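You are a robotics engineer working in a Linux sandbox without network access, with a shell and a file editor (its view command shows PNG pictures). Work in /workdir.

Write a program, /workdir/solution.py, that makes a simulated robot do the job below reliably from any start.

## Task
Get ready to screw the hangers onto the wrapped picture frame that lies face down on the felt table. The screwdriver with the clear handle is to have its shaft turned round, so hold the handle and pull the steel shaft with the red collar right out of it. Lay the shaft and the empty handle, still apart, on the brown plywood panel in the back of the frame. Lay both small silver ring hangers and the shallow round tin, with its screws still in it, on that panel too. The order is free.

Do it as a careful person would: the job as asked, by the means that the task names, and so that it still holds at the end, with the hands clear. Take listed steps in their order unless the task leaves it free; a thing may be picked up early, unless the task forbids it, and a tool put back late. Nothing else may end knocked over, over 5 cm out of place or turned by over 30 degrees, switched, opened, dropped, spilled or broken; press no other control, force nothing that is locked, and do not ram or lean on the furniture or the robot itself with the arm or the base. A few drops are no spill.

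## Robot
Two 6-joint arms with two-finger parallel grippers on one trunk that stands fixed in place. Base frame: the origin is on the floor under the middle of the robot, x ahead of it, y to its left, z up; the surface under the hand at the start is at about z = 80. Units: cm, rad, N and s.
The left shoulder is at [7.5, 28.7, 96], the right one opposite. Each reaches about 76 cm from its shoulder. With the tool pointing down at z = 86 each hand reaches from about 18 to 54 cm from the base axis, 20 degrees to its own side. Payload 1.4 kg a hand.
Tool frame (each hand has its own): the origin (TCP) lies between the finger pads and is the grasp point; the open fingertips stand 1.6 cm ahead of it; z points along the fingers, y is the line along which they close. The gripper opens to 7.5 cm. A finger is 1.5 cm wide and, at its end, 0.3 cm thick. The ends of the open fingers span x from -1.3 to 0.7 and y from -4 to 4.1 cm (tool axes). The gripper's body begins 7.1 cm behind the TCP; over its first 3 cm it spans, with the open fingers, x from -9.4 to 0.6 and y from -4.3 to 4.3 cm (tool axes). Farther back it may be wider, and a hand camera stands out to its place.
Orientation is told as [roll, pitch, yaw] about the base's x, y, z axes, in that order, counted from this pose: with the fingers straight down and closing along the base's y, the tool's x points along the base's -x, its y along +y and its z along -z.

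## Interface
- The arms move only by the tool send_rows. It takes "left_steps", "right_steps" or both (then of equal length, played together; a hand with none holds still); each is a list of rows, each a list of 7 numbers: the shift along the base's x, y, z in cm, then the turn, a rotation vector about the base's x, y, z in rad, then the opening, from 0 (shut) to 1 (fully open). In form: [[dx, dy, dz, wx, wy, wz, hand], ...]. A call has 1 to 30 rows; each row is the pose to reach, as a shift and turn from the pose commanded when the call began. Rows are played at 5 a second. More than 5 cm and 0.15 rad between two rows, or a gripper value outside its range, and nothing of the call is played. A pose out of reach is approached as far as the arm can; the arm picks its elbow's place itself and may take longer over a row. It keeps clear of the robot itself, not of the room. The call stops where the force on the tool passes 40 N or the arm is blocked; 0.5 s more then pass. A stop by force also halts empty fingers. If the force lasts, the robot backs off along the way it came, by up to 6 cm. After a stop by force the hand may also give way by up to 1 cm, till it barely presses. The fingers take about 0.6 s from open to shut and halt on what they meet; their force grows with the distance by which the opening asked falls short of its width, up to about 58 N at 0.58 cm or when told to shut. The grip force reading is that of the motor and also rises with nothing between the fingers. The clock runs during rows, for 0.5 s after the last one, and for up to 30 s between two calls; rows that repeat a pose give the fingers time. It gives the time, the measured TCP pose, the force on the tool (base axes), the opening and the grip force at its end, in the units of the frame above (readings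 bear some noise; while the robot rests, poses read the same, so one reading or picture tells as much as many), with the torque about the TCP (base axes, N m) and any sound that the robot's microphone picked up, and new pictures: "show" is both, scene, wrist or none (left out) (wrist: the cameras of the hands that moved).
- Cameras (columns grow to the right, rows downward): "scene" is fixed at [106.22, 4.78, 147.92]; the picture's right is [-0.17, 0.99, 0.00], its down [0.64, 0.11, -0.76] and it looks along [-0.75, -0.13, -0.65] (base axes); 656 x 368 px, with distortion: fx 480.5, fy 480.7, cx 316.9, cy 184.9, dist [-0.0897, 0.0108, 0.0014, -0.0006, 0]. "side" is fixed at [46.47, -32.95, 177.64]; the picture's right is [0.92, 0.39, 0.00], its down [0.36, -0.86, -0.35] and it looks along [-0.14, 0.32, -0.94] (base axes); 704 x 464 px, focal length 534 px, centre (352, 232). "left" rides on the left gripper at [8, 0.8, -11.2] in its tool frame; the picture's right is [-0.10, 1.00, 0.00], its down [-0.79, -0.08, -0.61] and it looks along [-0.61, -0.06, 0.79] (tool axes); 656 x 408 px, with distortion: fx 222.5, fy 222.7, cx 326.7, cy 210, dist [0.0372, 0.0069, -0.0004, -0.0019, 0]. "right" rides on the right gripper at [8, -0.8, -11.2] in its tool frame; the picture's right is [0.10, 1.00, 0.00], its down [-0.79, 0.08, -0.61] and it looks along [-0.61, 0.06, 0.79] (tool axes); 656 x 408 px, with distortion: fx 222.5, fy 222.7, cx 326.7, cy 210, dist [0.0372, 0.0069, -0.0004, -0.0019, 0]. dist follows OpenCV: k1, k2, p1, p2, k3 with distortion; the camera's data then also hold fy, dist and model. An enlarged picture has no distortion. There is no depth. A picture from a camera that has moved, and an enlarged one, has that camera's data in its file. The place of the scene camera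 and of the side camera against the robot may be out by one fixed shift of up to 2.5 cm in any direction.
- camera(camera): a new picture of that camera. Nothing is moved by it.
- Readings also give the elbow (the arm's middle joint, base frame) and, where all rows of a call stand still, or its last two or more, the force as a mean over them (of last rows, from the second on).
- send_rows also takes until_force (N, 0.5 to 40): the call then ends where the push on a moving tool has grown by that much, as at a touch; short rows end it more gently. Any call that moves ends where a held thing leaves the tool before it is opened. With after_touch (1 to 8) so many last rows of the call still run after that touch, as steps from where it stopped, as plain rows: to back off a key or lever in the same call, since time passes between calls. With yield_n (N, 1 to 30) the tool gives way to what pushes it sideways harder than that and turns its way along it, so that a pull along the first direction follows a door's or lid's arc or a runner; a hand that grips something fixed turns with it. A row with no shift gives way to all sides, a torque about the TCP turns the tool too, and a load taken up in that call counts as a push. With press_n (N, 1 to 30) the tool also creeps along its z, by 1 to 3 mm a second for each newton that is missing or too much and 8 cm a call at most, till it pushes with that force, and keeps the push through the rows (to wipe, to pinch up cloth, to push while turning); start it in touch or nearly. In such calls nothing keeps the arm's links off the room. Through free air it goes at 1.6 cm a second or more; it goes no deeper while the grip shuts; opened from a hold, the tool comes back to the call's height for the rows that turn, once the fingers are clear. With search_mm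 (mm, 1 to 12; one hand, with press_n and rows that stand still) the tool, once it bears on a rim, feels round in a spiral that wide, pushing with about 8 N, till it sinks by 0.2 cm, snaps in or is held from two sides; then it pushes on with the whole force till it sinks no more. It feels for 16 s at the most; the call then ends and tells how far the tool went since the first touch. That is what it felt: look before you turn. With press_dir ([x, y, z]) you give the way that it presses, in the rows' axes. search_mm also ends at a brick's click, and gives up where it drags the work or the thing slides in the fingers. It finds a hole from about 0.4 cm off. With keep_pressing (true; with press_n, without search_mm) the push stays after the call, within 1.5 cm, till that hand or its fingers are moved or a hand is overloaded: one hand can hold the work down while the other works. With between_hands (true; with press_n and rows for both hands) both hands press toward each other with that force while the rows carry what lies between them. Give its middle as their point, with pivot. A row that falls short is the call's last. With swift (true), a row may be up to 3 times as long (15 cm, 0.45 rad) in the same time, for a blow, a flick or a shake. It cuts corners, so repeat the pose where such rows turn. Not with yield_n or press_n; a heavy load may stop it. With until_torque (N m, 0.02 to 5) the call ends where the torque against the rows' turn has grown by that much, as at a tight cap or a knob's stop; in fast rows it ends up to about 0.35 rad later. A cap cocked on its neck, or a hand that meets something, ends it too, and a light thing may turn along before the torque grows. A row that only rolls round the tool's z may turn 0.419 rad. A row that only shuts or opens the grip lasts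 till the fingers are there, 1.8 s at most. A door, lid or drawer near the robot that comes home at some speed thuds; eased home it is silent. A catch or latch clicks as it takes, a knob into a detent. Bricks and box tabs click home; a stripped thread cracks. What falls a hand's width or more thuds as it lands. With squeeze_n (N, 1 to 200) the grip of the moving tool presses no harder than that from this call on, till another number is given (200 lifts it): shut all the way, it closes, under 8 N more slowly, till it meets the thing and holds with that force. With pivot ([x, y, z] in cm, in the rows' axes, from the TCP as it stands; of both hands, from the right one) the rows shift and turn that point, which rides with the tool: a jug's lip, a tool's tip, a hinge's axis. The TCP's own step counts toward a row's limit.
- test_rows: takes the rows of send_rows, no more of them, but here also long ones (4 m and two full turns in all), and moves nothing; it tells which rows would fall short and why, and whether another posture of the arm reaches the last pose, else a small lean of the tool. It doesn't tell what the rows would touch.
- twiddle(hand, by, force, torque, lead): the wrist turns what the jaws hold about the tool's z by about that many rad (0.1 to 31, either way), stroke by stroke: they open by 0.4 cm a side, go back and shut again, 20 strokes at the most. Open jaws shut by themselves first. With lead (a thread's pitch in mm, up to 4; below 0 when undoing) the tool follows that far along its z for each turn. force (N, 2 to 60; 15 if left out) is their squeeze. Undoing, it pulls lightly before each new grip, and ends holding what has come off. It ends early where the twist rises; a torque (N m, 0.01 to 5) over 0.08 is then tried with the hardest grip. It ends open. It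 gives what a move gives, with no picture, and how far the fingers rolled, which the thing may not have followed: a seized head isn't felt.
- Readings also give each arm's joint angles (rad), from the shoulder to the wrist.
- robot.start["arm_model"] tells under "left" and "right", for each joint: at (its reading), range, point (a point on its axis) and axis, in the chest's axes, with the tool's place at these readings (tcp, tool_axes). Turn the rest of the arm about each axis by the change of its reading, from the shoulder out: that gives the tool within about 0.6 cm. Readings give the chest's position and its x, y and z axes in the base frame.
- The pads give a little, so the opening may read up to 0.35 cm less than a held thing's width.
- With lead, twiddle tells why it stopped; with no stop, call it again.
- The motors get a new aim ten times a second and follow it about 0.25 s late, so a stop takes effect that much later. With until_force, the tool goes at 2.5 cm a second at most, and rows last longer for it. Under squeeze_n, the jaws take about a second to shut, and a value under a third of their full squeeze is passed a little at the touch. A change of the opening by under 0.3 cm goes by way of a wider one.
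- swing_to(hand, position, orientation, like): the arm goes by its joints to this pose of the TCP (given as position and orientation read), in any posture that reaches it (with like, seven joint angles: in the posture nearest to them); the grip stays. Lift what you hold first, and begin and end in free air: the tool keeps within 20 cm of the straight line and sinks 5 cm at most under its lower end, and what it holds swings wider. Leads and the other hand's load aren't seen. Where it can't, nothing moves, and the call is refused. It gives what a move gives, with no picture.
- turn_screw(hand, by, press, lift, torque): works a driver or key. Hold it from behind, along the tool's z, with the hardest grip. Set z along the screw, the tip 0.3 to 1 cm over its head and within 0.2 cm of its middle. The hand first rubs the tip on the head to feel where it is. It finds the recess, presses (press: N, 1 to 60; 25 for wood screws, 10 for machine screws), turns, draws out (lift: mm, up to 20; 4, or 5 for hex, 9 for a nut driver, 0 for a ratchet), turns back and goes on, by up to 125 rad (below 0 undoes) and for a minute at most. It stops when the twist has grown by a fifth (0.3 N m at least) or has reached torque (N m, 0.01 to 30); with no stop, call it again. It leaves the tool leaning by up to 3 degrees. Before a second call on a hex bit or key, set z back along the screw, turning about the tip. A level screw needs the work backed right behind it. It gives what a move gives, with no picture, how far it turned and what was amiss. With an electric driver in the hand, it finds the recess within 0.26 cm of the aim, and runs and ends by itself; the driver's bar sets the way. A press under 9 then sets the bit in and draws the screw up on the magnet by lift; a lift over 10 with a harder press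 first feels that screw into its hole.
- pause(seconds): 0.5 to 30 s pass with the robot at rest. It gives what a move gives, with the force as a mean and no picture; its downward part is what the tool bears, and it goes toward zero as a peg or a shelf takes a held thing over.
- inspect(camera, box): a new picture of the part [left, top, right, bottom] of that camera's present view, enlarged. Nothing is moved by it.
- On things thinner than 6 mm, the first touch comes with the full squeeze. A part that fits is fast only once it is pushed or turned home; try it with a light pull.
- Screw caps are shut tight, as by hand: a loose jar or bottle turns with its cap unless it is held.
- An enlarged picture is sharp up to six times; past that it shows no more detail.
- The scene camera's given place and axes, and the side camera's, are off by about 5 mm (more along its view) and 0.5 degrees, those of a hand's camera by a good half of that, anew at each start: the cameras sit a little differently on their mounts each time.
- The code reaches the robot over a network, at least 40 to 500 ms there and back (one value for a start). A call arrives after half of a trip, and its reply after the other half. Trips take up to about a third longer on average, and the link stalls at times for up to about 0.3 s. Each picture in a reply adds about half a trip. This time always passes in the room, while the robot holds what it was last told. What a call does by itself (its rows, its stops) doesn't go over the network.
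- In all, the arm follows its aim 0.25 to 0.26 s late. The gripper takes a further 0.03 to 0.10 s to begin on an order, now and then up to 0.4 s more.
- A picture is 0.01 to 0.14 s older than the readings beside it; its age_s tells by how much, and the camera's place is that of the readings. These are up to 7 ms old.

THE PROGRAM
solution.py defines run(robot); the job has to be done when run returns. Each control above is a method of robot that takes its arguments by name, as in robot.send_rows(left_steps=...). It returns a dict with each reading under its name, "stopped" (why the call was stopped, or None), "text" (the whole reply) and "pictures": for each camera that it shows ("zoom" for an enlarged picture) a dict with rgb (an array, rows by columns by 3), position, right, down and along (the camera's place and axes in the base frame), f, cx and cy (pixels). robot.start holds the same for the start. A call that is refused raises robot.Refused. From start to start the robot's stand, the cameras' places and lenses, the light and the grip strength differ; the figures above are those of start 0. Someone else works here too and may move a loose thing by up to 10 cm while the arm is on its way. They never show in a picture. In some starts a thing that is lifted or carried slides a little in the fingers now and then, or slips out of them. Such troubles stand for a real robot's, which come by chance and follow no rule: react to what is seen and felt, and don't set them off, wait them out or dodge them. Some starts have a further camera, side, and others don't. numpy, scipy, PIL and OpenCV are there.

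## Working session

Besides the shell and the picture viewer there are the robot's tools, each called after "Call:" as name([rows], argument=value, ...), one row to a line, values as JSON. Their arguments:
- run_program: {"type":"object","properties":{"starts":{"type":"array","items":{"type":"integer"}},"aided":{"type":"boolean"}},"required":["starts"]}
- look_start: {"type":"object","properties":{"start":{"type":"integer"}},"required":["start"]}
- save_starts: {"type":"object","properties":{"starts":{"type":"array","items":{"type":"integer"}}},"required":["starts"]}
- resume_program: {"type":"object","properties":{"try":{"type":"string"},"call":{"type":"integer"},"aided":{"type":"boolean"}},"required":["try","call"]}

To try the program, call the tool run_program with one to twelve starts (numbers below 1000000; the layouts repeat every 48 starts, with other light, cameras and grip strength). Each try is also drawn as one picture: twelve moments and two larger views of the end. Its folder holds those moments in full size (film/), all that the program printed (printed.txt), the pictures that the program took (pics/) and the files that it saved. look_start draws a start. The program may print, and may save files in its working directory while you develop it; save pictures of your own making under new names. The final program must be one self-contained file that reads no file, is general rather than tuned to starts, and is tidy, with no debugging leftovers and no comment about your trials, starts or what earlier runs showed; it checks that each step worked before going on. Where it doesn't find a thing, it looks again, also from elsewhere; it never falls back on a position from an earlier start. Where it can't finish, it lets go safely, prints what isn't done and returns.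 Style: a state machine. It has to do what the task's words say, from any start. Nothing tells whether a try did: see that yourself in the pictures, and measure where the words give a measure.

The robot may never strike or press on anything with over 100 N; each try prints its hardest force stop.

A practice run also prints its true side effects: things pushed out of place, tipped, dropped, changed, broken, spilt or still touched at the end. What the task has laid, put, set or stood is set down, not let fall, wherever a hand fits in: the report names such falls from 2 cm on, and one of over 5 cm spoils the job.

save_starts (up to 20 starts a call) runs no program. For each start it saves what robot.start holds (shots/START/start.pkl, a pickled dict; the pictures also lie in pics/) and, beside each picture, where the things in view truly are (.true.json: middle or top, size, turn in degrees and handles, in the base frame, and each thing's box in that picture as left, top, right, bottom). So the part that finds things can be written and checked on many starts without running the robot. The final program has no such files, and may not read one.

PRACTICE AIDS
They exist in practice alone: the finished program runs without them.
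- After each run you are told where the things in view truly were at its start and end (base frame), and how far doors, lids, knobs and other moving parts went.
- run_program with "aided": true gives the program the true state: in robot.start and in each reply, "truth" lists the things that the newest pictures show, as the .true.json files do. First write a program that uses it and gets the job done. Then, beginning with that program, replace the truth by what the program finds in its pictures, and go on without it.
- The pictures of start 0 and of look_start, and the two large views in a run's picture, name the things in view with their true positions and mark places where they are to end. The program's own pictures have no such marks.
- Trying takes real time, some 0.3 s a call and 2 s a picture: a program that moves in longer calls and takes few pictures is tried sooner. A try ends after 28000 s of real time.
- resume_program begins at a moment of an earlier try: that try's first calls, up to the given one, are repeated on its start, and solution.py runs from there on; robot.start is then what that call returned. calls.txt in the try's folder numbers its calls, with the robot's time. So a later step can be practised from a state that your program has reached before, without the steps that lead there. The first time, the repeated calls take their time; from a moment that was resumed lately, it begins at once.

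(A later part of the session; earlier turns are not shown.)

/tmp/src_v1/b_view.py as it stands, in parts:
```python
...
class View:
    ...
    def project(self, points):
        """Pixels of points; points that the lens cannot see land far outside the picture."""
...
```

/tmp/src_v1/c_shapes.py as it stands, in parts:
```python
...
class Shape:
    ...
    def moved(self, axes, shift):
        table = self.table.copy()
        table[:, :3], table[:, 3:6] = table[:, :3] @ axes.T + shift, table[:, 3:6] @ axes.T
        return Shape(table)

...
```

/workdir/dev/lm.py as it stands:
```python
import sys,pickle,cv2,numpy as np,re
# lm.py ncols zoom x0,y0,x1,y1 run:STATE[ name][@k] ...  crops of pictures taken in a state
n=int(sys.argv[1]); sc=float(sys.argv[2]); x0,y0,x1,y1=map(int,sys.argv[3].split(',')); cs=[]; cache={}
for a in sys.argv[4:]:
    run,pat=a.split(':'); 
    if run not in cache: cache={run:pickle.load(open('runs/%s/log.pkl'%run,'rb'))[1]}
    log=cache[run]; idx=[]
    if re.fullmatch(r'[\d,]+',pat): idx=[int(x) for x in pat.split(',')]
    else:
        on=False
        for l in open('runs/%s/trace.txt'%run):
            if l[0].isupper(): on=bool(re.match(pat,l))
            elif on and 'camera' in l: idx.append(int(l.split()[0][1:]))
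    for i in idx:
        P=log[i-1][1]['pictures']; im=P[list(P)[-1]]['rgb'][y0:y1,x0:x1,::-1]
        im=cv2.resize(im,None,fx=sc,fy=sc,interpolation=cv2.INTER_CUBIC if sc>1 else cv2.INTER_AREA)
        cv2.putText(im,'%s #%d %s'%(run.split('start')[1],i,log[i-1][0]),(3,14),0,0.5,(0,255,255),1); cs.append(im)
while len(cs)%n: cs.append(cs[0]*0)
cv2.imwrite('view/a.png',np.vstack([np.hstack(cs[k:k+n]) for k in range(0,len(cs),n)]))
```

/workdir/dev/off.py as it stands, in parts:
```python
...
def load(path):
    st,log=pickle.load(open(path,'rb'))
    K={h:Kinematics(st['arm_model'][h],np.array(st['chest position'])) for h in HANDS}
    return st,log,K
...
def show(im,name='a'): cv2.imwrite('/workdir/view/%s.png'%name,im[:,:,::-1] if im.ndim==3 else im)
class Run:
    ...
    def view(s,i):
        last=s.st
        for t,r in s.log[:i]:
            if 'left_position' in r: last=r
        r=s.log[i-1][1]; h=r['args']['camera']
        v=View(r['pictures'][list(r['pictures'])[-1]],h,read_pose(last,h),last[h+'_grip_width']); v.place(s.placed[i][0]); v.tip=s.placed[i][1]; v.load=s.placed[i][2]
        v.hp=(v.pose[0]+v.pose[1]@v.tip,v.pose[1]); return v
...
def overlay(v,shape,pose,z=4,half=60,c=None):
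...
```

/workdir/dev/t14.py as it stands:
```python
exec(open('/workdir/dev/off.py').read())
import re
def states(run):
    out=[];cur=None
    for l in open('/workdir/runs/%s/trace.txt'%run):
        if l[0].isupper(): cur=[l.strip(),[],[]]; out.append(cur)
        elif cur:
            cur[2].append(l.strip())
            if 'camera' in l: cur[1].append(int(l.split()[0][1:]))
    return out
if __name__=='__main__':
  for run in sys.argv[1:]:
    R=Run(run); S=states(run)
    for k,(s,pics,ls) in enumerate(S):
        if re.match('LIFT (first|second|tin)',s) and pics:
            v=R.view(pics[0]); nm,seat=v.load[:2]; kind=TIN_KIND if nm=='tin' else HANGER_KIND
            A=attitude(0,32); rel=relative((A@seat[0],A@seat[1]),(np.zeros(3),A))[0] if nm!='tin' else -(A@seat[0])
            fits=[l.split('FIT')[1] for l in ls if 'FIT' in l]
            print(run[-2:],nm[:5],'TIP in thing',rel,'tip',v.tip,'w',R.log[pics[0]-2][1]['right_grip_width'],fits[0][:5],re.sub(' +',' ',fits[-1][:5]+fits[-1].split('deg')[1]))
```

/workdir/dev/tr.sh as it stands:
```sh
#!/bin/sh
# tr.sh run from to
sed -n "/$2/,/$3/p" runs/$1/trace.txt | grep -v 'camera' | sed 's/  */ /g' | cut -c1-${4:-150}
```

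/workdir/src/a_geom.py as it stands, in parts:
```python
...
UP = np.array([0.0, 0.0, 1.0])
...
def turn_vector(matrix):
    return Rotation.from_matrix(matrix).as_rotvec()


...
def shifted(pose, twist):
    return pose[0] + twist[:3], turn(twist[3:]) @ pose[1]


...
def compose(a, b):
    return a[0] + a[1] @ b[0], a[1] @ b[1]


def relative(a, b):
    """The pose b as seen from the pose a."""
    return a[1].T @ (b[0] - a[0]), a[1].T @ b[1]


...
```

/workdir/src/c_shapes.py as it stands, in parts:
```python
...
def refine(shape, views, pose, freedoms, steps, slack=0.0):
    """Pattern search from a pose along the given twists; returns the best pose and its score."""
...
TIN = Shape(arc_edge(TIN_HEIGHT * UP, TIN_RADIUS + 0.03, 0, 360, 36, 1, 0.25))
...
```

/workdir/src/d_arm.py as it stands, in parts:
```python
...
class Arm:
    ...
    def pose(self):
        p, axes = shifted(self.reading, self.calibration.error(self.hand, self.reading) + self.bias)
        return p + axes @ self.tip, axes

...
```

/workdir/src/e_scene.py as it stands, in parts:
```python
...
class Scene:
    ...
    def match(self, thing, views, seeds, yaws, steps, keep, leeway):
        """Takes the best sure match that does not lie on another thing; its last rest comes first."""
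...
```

Call:
run_program(starts=[22,24,23,28])

```text
start 22: the program ran to its end; ended at 249 s after 129 calls; force stops 0; side effects: none; picture: runs/009_start22/film.png
truly, at the start (base frame, cm): screwdriver middle [57.9, -11.4, 81.2], turned 3.0 degrees; frame back top [50.0, 22.5, 82.1], turned -90.0 degrees; picture hanger middle [51.9, -6.0, 80.7], turned 0.0 degrees; picture hanger middle [44.9, -8.0, 80.7], turned 0.0 degrees; screw tin middle [48.0, -22.0, 80.7], turned -90.0 degrees; wrapped picture frame middle [50.0, 22.5, 81.3], turned -90.0 degrees; screwdriver shaft middle [57.8, -6.0, 81.1], turned 3.0 degrees; cardboard strip middle [54.9, -41.5, 80.1], turned -90.0 degrees; stapler handle middle [66.0, -30.9, 82.2], turned to -0.0 degrees (shut 0.0, open 8.0)
truly, at the end (base frame, cm): screwdriver middle [38.2, 21.7, 83.3], turned -33.0 degrees; frame back top [50.0, 22.5, 82.1], turned -90.0 degrees; picture hanger middle [44.4, 20.9, 82.8], turned 39.0 degrees; picture hanger middle [36.6, 28.4, 82.8], turned -1.0 degrees; screw tin middle [41.7, 14.9, 82.8], turned -90.0 degrees; wood screw middle [41.2, 15.9, 82.8], turned 175.0 degrees; wood screw middle [41.7, 16.0, 82.8], turned 85.0 degrees; wood screw middle [40.4, 14.5, 82.8], turned -78.0 degrees; wood screw middle [42.6, 13.2, 82.8], turned -174.0 degrees; wrapped picture frame middle [50.0, 22.5, 81.3], turned -90.0 degrees; screwdriver shaft middle [54.2, 28.3, 82.9], turned -92.0 degrees; cardboard strip middle [54.9, -41.5, 80.1], turned -90.0 degrees
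truly, parts that move: stapler handle turns from 0 (shut) to 8 (open) degrees: -0 at the start, -0 to -0 on the way, -0 at the end; stapler base turns from 170 (shut) to 0 (open) degrees: 0.1 at the start, 0.1 to 0.1 on the way, 0.1 at the end
Done.

start 24: the program ran to its end; ended at 265 s after 126 calls; force stops 0; side effects: none; picture: runs/009_start24/film.png
truly, at the start (base frame, cm): screwdriver middle [57.9, -11.4, 81.2], turned 3.0 degrees; frame back top [50.0, 22.5, 82.1], turned -90.0 degrees; picture hanger middle [51.9, -6.0, 80.7], turned 0.0 degrees; picture hanger middle [44.9, -8.0, 80.7], turned 0.0 degrees; screw tin middle [48.0, -22.0, 80.7], turned -90.0 degrees; wrapped picture frame middle [50.0, 22.5, 81.3], turned -90.0 degrees; cardboard strip middle [54.9, -41.5, 80.1], turned -90.0 degrees; hanging cord middle [52.2, -61.7, 80.2]; wood screw middle [46.8, -22.6, 80.6], turned 25.0 degrees; wood screw middle [49.2, -23.8, 80.6], turned -179.0 degrees; screwdriver shaft middle [57.8, -5.9, 81.1], turned 3.0 degrees; stapler base middle [61.7, -41.4, 80.2], turned to 0.1 degrees (shut 170.0, open 0.0)
truly, at the end (base frame, cm): screwdriver middle [38.6, 21.4, 83.3], turned -32.0 degrees; frame back top [50.0, 22.5, 82.1], turned -90.0 degrees; picture hanger middle [36.8, 14.7, 82.8], turned 52.0 degrees; picture hanger middle [40.8, 14.2, 82.8], turned 34.0 degrees; screw tin middle [47.8, 16.3, 82.8], turned -78.0 degrees; wood screw middle [46.7, 17.6, 82.8], turned -40.0 degrees; wood screw middle [46.8, 15.6, 82.8], turned 9.0 degrees; wood screw middle [48.1, 17.6, 82.8], turned 116.0 degrees; wrapped picture frame middle [50.0, 22.5, 81.3], turned -90.0 degrees; wood screw middle [49.5, 14.8,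 82.8], turned -148.0 degrees; screwdriver shaft middle [55.1, 28.7, 82.9], turned -92.0 degrees; cardboard strip middle [54.9, -41.5, 80.1], turned -90.0 degrees; hanging cord middle [52.2, -61.7, 80.2]; stapler base middle [61.7, -41.4, 80.2], turned to 0.1 degrees (shut 170.0, open 0.0)
truly, parts that move: stapler base turns from 170 (shut) to 0 (open) degrees: 0.1 at the start, 0.1 to 0.1 on the way, 0.1 at the end; stapler handle turns from 0 (shut) to 8 (open) degrees: -0 at the start, -0 to -0 on the way, -0 at the end
Done.

start 23: the program ran to its end; ended at 278 s after 152 calls; force stops 0; side effects: none; picture: runs/009_start23/film.png
truly, at the start (base frame, cm): screwdriver middle [57.9, -16.4, 81.2], turned 3.0 degrees; frame back top [50.0, 17.5, 82.1], turned -90.0 degrees; picture hanger middle [51.9, -11.0, 80.7], turned 0.0 degrees; picture hanger middle [44.9, -13.0, 80.7], turned 0.0 degrees; screw tin middle [48.0, -27.0, 80.7], turned -90.0 degrees; wrapped picture frame middle [50.0, 17.5, 81.3], turned -90.0 degrees; cardboard strip middle [54.9, -46.5, 80.1], turned -90.0 degrees; hanging cord middle [52.2, -66.7, 80.2]; stapler base middle [61.7, -46.5, 80.2], turned to 0.1 degrees (shut 170.0, open 0.0); screwdriver shaft middle [57.8, -11.0, 81.1], turned 3.0 degrees
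truly, at the end (base frame, cm): screwdriver middle [36.9, 22.5, 83.3], turned -16.0 degrees; frame back top [50.0, 17.5, 82.1], turned -90.0 degrees; picture hanger middle [36.1, 9.7, 82.8], turned 50.0 degrees; picture hanger middle [40.3, 8.7, 82.8], turned 30.0 degrees; screw tin middle [47.4, 11.4, 82.8], turned -82.0 degrees; wood screw middle [45.6, 13.9, 82.8], turned 112.0 degrees; wood screw middle [46.3, 13.9, 82.8], turned -119.0 degrees; wood screw middle [46.2, 12.5, 82.8], turned 128.0 degrees; wrapped picture frame middle [50.0, 17.5, 81.3], turned -90.0 degrees; wood screw middle [48.4, 10.7, 82.8], turned -169.0 degrees; screwdriver shaft middle [53.7, 23.2, 82.9], turned -99.0 degrees; cardboard strip middle [54.9, -46.5, 80.1], turned -90.0 degrees
truly, parts that move: stapler base turns from 170 (shut) to 0 (open) degrees: 0.1 at the start, 0.1 to 0.1 on the way, 0.1 at the end; stapler handle turns from 0 (shut) to 8 (open) degrees: -0 at the start, -0 to -0 on the way, -0 at the end
Done.
back_off:screwdriver seek:screwdriver carry#92:left lost:tin back_off:tin seek:tin

start 28: the program ran to its end; ended at 297 s after 134 calls; force stops 0; side effects: none; picture: runs/009_start28/film.png
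truly, at the start (base frame, cm): screwdriver middle [57.9, -16.4, 81.2], turned 3.0 degrees; frame back top [50.0, 17.5, 82.1], turned -90.0 degrees; picture hanger middle [51.9, -11.0, 80.7], turned 0.0 degrees; picture hanger middle [44.9, -13.0, 80.7], turned 0.0 degrees; screw tin middle [48.0, -27.0, 80.7], turned -90.0 degrees; wrapped picture frame middle [50.0, 17.5, 81.3], turned -90.0 degrees; wood screw middle [46.8, -27.6, 80.6], turned 25.0 degrees; cardboard strip middle [54.9, -46.5, 80.1], turned -90.0 degrees; wood screw middle [49.2, -28.8, 80.6], turned -179.0 degrees; hanging cord middle [52.2, -66.7, 80.2]; stapler base middle [61.7, -46.5, 80.2], turned to 0.1 degrees (shut 170.0, open 0.0); screwdriver shaft middle [57.8, -11.0, 81.1], turned 3.0 degrees
truly, at the end (base frame, cm): screwdriver middle [37.2, 21.2, 83.3], turned -14.0 degrees; frame back top [50.0, 17.5, 82.1], turned -90.0 degrees; picture hanger middle [36.7, 9.3, 82.8], turned 50.0 degrees; picture hanger middle [41.1, 8.5, 82.8], turned 47.0 degrees; screw tin middle [51.5, 11.7, 82.8], turned -50.0 degrees; wrapped picture frame middle [50.0, 17.5, 81.3], turned -90.0 degrees; screwdriver shaft middle [54.3, 23.2, 82.9], turned -97.0 degrees; cardboard strip middle [54.9, -46.5, 80.1], turned -90.0 degrees; wood screw middle [50.0, 12.4, 82.8], turned -10.0 degrees; wood screw middle [51.0, 12.9, 82.8], turned 141.0 degrees; wood screw middle [50.9, 10.4, 82.8], turned 66.0 degrees; wood screw middle [53.5, 11.0, 82.8], turned -139.0 degrees; stapler base middle [61.7, -46.5, 80.2], turned to 0.1 degrees (shut 170.0, open 0.0)
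truly, parts that move: stapler base turns from 170 (shut) to 0 (open) degrees: 0.1 at the start, 0.1 to 0.1 on the way, 0.1 at the end; stapler handle turns from 0 (shut) to 8 (open) degrees: -0 at the start, -0 to -0 on the way, -0 at the end
Done.
```

```bash
cd /workdir && dev/tr.sh 009_start22 '^PLAN tin' '^PLAN hanger' 140; echo ======; dev/tr.sh 009_start23 '^PLAN screwdriver' '^LIFT' 140 | head -32; echo =====;  dev/tr.sh 009_start23 '^LIFT tin' '^PLAN tin' 160 | head -30
```

```text
PLAN tin right [35.84 19.05 85.37]
 berth tin (array([45.83, 14.61, 82.45]), 33, 32) 0.1s
APPROACH tin right [35.84 19.05 85.37]
 #73 r t 138.2 n 26 [48.19, -26.18, 84.92] F [-1.7, 1.3, 1.9] w 1.77 0.0 
 miss [-0.34 -0.06 -0.1 ] 
 SEE tin True rest 0 0.93/0@[ 49.89 -20.32 80. ] y0 0.22/0@[ 51.65 -21.44 80. ] y0 0.0s
GRASP tin right [ 50.33 -24.29 84.22]
 #75 r t 139.9 n 3 [48.4, -26.21, 83.09] F [0.5, 0.0, 2.2] w 1.77 0.1 
 miss [-0.11 -0.02 -0.17] 
 settle [-0.11 -0.02 -0.17]
 #76 r t 141.3 n 4 [48.6, -26.19, 81.18] F [0.1, -0.6, 1.9] w 1.77 0.0 
 miss [0.1 0.01 0.12] 
 SEE tin True rest 0 0.79/0@[ 49.88 -20.34 80. ] y0 0.32/0@[ 51.46 -21.16 80. ] y0 0.0s
 settle [ 0.14 -0.03 0.14]
 #78 r t 143.6 n 5 [48.63, -26.07, 81.19] F [-3.0, -0.7, 4.3] w 0.22 54.5 
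LIFT tin right [ 50.81 -24.23 80.5 ]
 #79 r t 145.0 n 4 [48.41, -26.24, 82.81] F [-4.5, 1.1, -1.5] w 0.15 54.9 
 miss [-0.23 -0.19 -0.41] room -1.05
 FIT 0.11 [ 0.01 -0.01 -0.2 ] deg [-1.74 -1.13 0.01]
 FIT 0.36 [-0.01 -0.05 -0.51] deg [-5.37 1.14 0.11]
CARRY tin right [ 50.55 -24.42 82.1 ]
 berth tin (array([45.83, 14.61, 82.59]), 33, 32) 0.2s
 #81 r t 149.8 n 19 [47.35, -11.52, 85.27] F [-3.9, -2.0, 0.1] w 0.15 54.6 
 miss [-0.01 -0.23 0.07] room 1.35
 FIT 0.30 [ 0.02 0. -0.12] deg [ 0.13 -2.07 -0.01]
 FIT 0.54 [ 0.03 0.02 -1.25] deg [ 2.81 -3.69 -0.56]
CARRY tin right [48.65 -9.03 84.5 ]
 berth tin (array([42.88, 13.01, 83.93]), 19, 28) 0.4s
 #83 r t 154.6 n 18 [44.56, 2.84, 86.95] F [-3.7, -4.9, -0.7] w 0.15 55.3 
 miss [ 0.03 -0.03 0.09] room 1.38
 FIT 0.69 [-0.01 0.01 0.14] deg [ 0.19 0.42 -0. ]
 FIT 0.78 [ 0.13 -0.06 0.12] deg [-1.92 -4.21 0.14]
CARRY tin right [44.84 5.63 85.89]
 berth tin (array([42.88, 13.01, 83.93]), 19, 28) 0.3s
 #85 r t 158.0 n 12 [43.13, 10.21, 86.61] F [6.0, 7.1, 0.7] w 0.15 54.6 
 miss [-0.01 0.01 0.22] room 0.90
 FIT 0.61 [0.03 0.03 0.15] deg [ 1.05 -1.02 0.03]
 FIT 0.62 [0.05 0. 0.17] deg [ 0.15 -1.68 0. ]
SET_DOWN tin right [42.87 13.03 85.35]
 settle [-0.01 0.01 0.22]
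 #87 r t 159.9 n 6 [43.28, 10.25, 85.28] F [-1.5, -1.2, 1.8] w 0.15 55.1 
 miss [0.14 0.06 0.34] room -0.41
 #88 r t 161.7 n 5 [43.22, 10.25, 85.17] F [-3.3, -2.6, -0.3] w 0.86 0.1 
 #89 r t 163.3 n 4 [43.22, 10.29, 84.61] F [0.2, -1.0, -0.8] w 1.84 0.1 
 #90 r t 164.9 n 5 [41.04, 9.51, 89.22] F [3.3, 3.0, -0.4] w 1.84 0.0 
 miss [ 0.01 -0.08 0.19] 
 SEE tin True rest 0 0.98/0@[42.1 16.59 82.1 ] y4 0.28/0@[41.31 17.23 82.1 ] y4 0.0s
PLAN hanger right [40.74 12.23 87.84]
======
PLAN screwdriver right [40.39 10.64 89.7 ]
 berth screwdriver (array([41.5 , 10.13, 82.31]), 34, 32) 0.0s
APPROACH screwdriver right [40.39 10.64 89.7 ]
 #28 r t 58.7 n 20 [57.94, -17.45, 86.63] F [0.6, -0.1, 1.1] w 4.18 0.1 
 miss [0.14 0.14 0.82] 
 SEE screwdriver True rest 0 0.88/0@[ 58.46 -10.62 81.15] y91 0.79/0@[ 58.42 -11.05 81.15] y91 0.0s
GRASP screwdriver right [ 58.63 -17.1 85.21]
 #30 r t 60.4 n 3 [57.85, -17.63, 84.29] F [-1.2, 0.1, 1.1] w 4.18 0.0 
 miss [-0.2 0.02 -0.52] 
 settle [-0.2 0.02 -0.52]
 #31 r t 62.0 n 5 [58.05, -17.68, 81.77] F [11.4, 0.7, 3.0] w 4.18 0.2 
 miss [-0.01 -0.03 0.12] 
 SEE screwdriver True rest 0 0.74/0@[58.36 -9.01 81.15] y91 0.71/0@[ 58.4 -10.46 81.15] y91 0.0s
 #33 r t 63.5 n 3 [58.01, -17.37, 81.77] F [5.3, -2.0, 3.3] w 4.22 0.0 
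 miss [ 0.07 -1.4 0.08] 
 #34 r t 64.7 n 3 [58.13, -14.84, 81.84] F [-3.9, -1.3, 1.1] w 4.19 0.0 
 miss [0.19 1.22 0.16] 
 settle [0.19 1.22 0.16]
BACK_OFF screwdriver right [ 58.81 -14.48 80.38]
 #35 r t 66.3 n 5 [58.13, -14.84, 81.81] F [-4.7, -0.1, 0.7] w 4.19 0.1 
 #36 r t 67.8 n 5 [57.79, -17.11, 85.45] F [0.9, 1.2, -1.5] w 4.19 0.0 
 miss [-0.05 0.48 -0.53] 
SEEK screwdriver right [ 58.47 -16.75 83.99]
 #37 r t 70.8 n 12 [54.6, -11.32, 92.44] F [-5.6, -2.8, -2.5] w 4.19 0.0 
 miss [-0.24 0.22 -0.05] 
 SEE screwdriver True rest 0 0.98/0@[ 58.43 -10.55 81.15] y91 0.60/0@[ 58.36 -11.05 81.15] y-87 0.2s
PLAN screwdriver right [ 55.38 -11.12 90.98]
 berth screwdriver (array([41.5 , 10.13, 82.31]), 34, 32) 0.0s
APPROACH screwdriver right [ 55.38 -11.12 90.98]
 #39 r t 74.9 n 12 [58.02, -17.48, 86.3] F [1.6, 0.5, 0.5] w 4.19 0.0 
 miss [0.06 0.06 0.6 ] 
 SEE screwdriver True rest 0 0.87/0@[ 58.43 -10.7 81.15] y91 0.82/0@[58.42 -9.28 81.15] y91 0.0s
=====
LIFT tin right [ 48.81 -30.74 80.47]
 #90 r t 159.2 n 4 [47.23, -30.7, 83.12] F [-0.6, -1.2, -2.0] w 0.45 52.6 
 miss [-0.7 -0.02 -0.52] room -1.14
 FIT 0.69 [-0.01 -0. -0.09] deg [-0.65 0.66 0. ]
 FIT 0.69 [-0.01 -0. -0.11] deg [-0.41 0.82 0.01]
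CARRY tin right [ 48.1 -30.77 81.89]
 berth tin (array([52.75, 7.88, 82.55]), 24, 32) 0.0s
 #92 r t 161.5 n 19 [47.6, -26.91, 85.66] F [3.0, 0.8, 0.6] w 0.02 40.3 STOP stopped in row 8 (right hand): the held thing left the tool; the commanded pose is 
 miss [ -1.48 -11.63 0.02] room 1.25
 #93 r t 163.0 n 5 [47.59, -26.93, 85.66] F [3.0, 0.2, 1.6] w 0.02 40.4 
LOST tin right [ 48.47 -26.96 84.4 ]
BACK_OFF tin right [ 48.47 -26.96 84.4 ]
 #94 r t 165.0 n 5 [47.59, -26.94, 85.65] F [1.3, 1.1, -1.0] w 1.8 0.0 
 #95 r t 166.6 n 5 [44.85, -27.04, 89.85] F [3.0, -1.0, -1.7] w 1.8 0.0 
 miss [-0.13 -0.01 -0.1 ] 
SEEK tin right [ 45.75 -27.05 88.55]
 #96 r t 169.3 n 11 [44.97, -23.12, 92.62] F [-4.4, -0.9, -1.2] w 1.8 0.0 
 miss [-0.14 0.09 0.06] 
 SEE tin True rest 0 0.97/0@[ 48.5 -27.35 80. ] y0 0.30/0@[ 47.32 -10.91 80. ] y0 0.1s
PLAN tin right [ 45.33 -23.33 91.06]
LIFT tin right [ 48.86 -31.16 80.7 ]
 #104 r t 180.1 n 4 [47.38, -31.3, 83.19] F [-0.1, 0.1, -2.6] w 0.15 53.1 
 miss [-0.62 -0.09 -0.69] room -1.10
 FIT 0.25 [ 0.01 -0.01 -0.23] deg [-1.63 -1.64 -0.02]
 FIT 0.42 [ 0. -0.07 -0.46] deg [-9.41 -0.43 -0.04]
CARRY tin right [ 48.24 -31.33 81.97]
 berth tin (array([52. , 7.88, 82.59]), 24, 32) 0.1s
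 #106 r t 184.7 n 19 [48.62, -15.95, 85.84] F [-4.5, -2.1, -0.6] w 0.15 53.1 
 miss [-0.26 -0.18 0.12] room 1.34
 FIT 0.14 [-0.02 -0.01 0.07] deg [-0.96 1.83 -0.01]
```

```bash
cd /workdir && python dev/lm.py 4 1.0 150,110,500,330 009_start22:77,80,82,86 009_start23:89,91 '009_start23:102,105' '009_start24:(LIFT|CARRY) tin'; for r in runs/009_*; do sed -n '/^LIFT tin/,/^SET_DOWN tin/p' $r/trace.txt | grep -o -e ' w [-0-9.]*' -e 'FIT [0-9.]*' | tr '\n' ' '; echo; done
```

```text
 w 0.15 FIT 0.11 FIT 0.36  w 0.15 FIT 0.30 FIT 0.54  w 0.15 FIT 0.69 FIT 0.78  w 0.15 FIT 0.61 FIT 0.62 
 w 0.45 FIT 0.69 FIT 0.69  w 0.02  w 0.02  w 1.8  w 1.8  w 1.8  w 1.8  w 1.8  w 1.8  w 0.22  w 0.15 FIT 0.25 FIT 0.42  w 0.15 FIT 0.14 FIT 0.59  w 0.15 FIT 0.79 FIT 0.79  w 0.15 FIT 0.80 FIT 0.79 
 w 0.16 FIT 0.24 FIT 0.44  w 0.16 FIT 0.25 FIT 0.60  w 0.16 FIT 0.42 FIT 0.61  w 0.16 FIT 0.60 FIT 0.57 
 w 0.44 FIT 0.71 FIT 0.72  w 0.44 FIT 0.63 FIT 0.71  w 0.44 FIT 0.80 FIT 0.89  w 0.44 FIT 0.75 FIT 0.87 Traceback (most recent call last):
  File "/workdir/dev/lm.py", line 15, in <module>
    P=log[i-1][1]['pictures']; im=P[list(P)[-1]]['rgb'][y0:y1,x0:x1,::-1]
                                    ~~~~~~~^^^^
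IndexError: list index out of range
```

View /workdir/view/a.png

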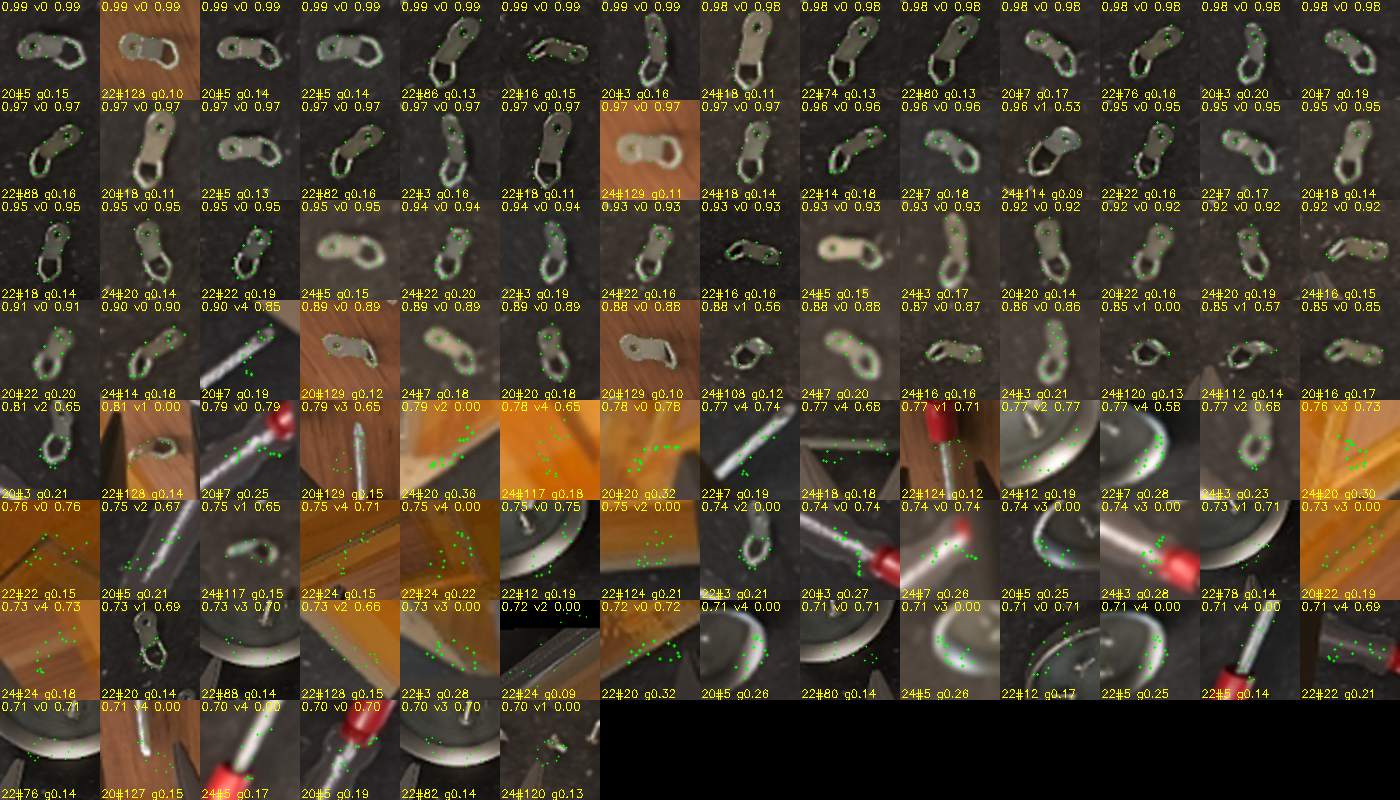

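```bash
cd /workdir && python dev/lm.py 4 0.9 140,130,500,330 '009_start22:(GRASP|LIFT|CARRY) tin' '009_start23:(GRASP|LIFT) tin' '009_start24:(GRASP|LIFT) tin' && echo ok
```

```text
ok
```

View /workdir/view/a.png

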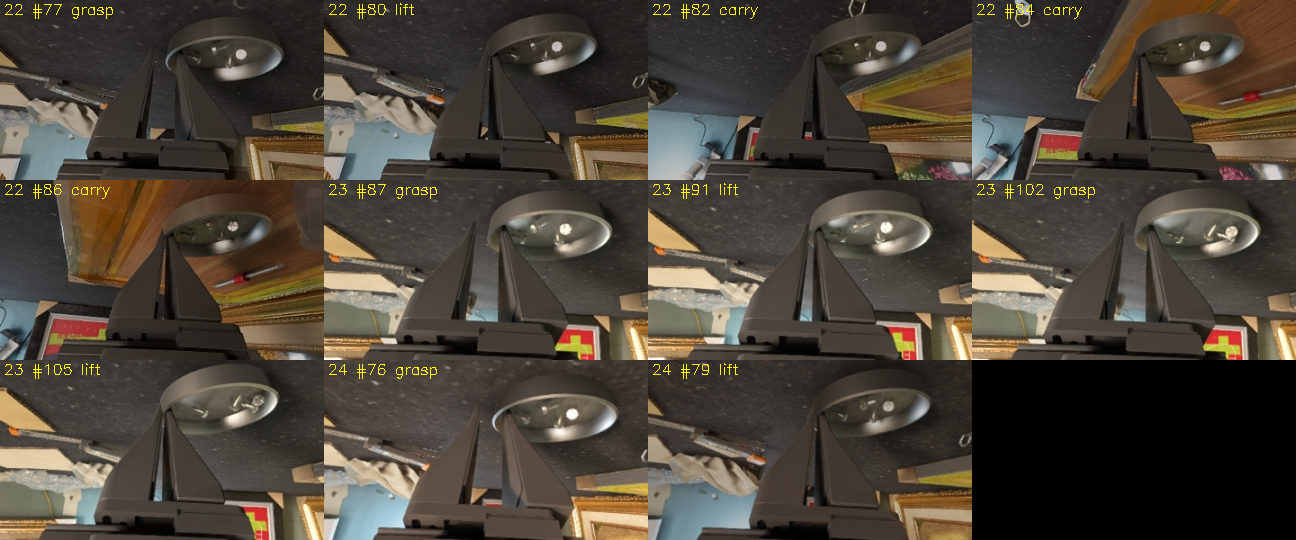

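```bash
cd /workdir && cat > dev/t21.py <<'E'
exec(open('/workdir/dev/t14.py').read().split("if __name__")[0])
ims=[]
for run in sys.argv[1:]:
    R=Run(run); S=states(run)
    for k,(s,pics,ls) in enumerate(S):
        if re.match('(LIFT|CARRY) tin',s) and pics:
            v=R.view(pics[0])
            if s.startswith('LIFT'): seat=v.load[1]
            hand=v.hp; pose=compose(hand,seat); ac=hand[1][:,1]; ah=np.cross(ac,UP)
            piv=[np.r_[np.cross(a,pose[0]-hand[0]),a]/7 for a in (ac,ah)]
            best=max((refine(TIN,[v],shifted(pose,a*piv[1]+b*piv[0]),piv+[np.r_[ah,0,0,0],np.r_[ac*.5,0,0,0],np.r_[UP*.5,0,0,0]],(.4,.3,.2,.2,.1,.1,.1,.05,.05)) for a in (-1,0,1) for b in (-.5,0,.5)),key=lambda e:e[1])
            A=np.array([ah,ac,UP]); w=turn_vector(best[0][1]@pose[1].T); pin=compose(best[0],relative(pose,(hand[0]+.6*UP,hand[1])))[0]-hand[0]-.6*UP
            print(run[-2:],s[:5],pics[0],'w',R.log[pics[0]-2][1]['right_grip_width'],'%.2f'%best[1],'pinch pt moved(ah,ac,up)',A@pin,'deg',np.degrees(A@w),'centre',A@(pose[0]-hand[0]))
            if len(ims)<8 and s.startswith('LIFT'):
                c=v.project(pose[0]+UP).astype(int)
                ims.append(np.vstack([overlay(v,TIN,p,2,85,c)[60:280] for p in (pose,best[0])]))
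show(np.hstack(ims[:4]))
E
python dev/t21.py 009_start22 009_start23 009_start24 009_start28
```

```text
22 LIFT  80 w 0.15 0.81 pinch pt moved(ah,ac,up) [ 0.68  0.12 -0.36] deg [-5.32 -0.4  -0.18] centre [ 0.15  4.12 -0.49]
22 CARRY 82 w 0.15 0.73 pinch pt moved(ah,ac,up) [ 1.1   0.14 -0.56] deg [-6.13 -1.24  0.19] centre [ 0.15  4.12 -0.5 ]
22 CARRY 84 w 0.15 0.75 pinch pt moved(ah,ac,up) [ 0.89  0.02 -0.58] deg [-4.91 -1.23  0.11] centre [ 0.13  4.12 -0.54]
22 CARRY 86 w 0.15 0.82 pinch pt moved(ah,ac,up) [ 0.75  0.07 -0.63] deg [-4.5  -0.41  0.14] centre [ 0.12  4.12 -0.58]
23 LIFT  91 w 0.45 0.75 pinch pt moved(ah,ac,up) [ 0.75  0.54 -0.62] deg [0.82 0.   0.01] centre [ 0.08  4.12 -0.43]
23 LIFT  105 w 0.15 0.76 pinch pt moved(ah,ac,up) [ 0.66  0.32 -0.29] deg [-8.18 -1.64 -0.25] centre [ 0.09  4.03 -0.44]
23 CARRY 107 w 0.15 0.69 pinch pt moved(ah,ac,up) [ 0.1  -0.31 -0.01] deg [-6.55 -0.   -0.  ] centre [ 0.09  4.03 -0.52]
23 CARRY 109 w 0.15 0.96 pinch pt moved(ah,ac,up) [-0.29 -0.47 -0.73] deg [-2.04 -6.54 -0.19] centre [ 0.07  4.03 -0.54]
23 CARRY 111 w 0.15 0.94 pinch pt moved(ah,ac,up) [-0.24 -0.38 -0.76] deg [-2.05 -7.36 -0.16] centre [ 0.06  4.03 -0.46]
24 LIFT  79 w 0.16 0.89 pinch pt moved(ah,ac,up) [ 0.71  0.01 -0.33] deg [-6.14 -2.04 -0.14] centre [ 0.22  4.14 -0.42]
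24 CARRY 81 w 0.16 0.73 pinch pt moved(ah,ac,up) [ 0.62 -0.07 -0.31] deg [-6.96 -1.22 -0.14] centre [ 0.22  4.14 -0.54]
24 CARRY 83 w 0.16 0.92 pinch pt moved(ah,ac,up) [ 0.83  0.04 -0.46] deg [-6.14 -2.05  0.1 ] centre [ 0.23  4.14 -0.55]
24 CARRY 85 w 0.16 0.95 pinch pt moved(ah,ac,up) [ 0.9   0.08 -0.48] deg [-5.28 -2.05 -0.4 ] centre [ 0.25  4.14 -0.15]
28 LIFT  82 w 0.44 0.72 pinch pt moved(ah,ac,up) [ 0.33  0.1  -0.23] deg [ 0.41 -2.05  0.05] centre [ 0.14  4.21 -0.46]
28 CARRY 84 w 0.44 0.82 pinch pt moved(ah,ac,up) [ 0.71  0.08 -0.14] deg [ 1.64 -9.38  0.71] centre [ 0.14  4.21 -0.47]
28 CARRY 86 w 0.44 0.92 pinch pt moved(ah,ac,up) [ 0.23 -0.16 -0.33] deg [-1.23 -1.22 -0.1 ] centre [ 0.14  4.21 -0.46]
28 CARRY 88 w 0.44 0.94 pinch pt moved(ah,ac,up) [ 0.11 -0.15 -0.2 ] deg [-2.05 -1.62 -0.22] centre [ 0.15  4.21 -0.47]
```

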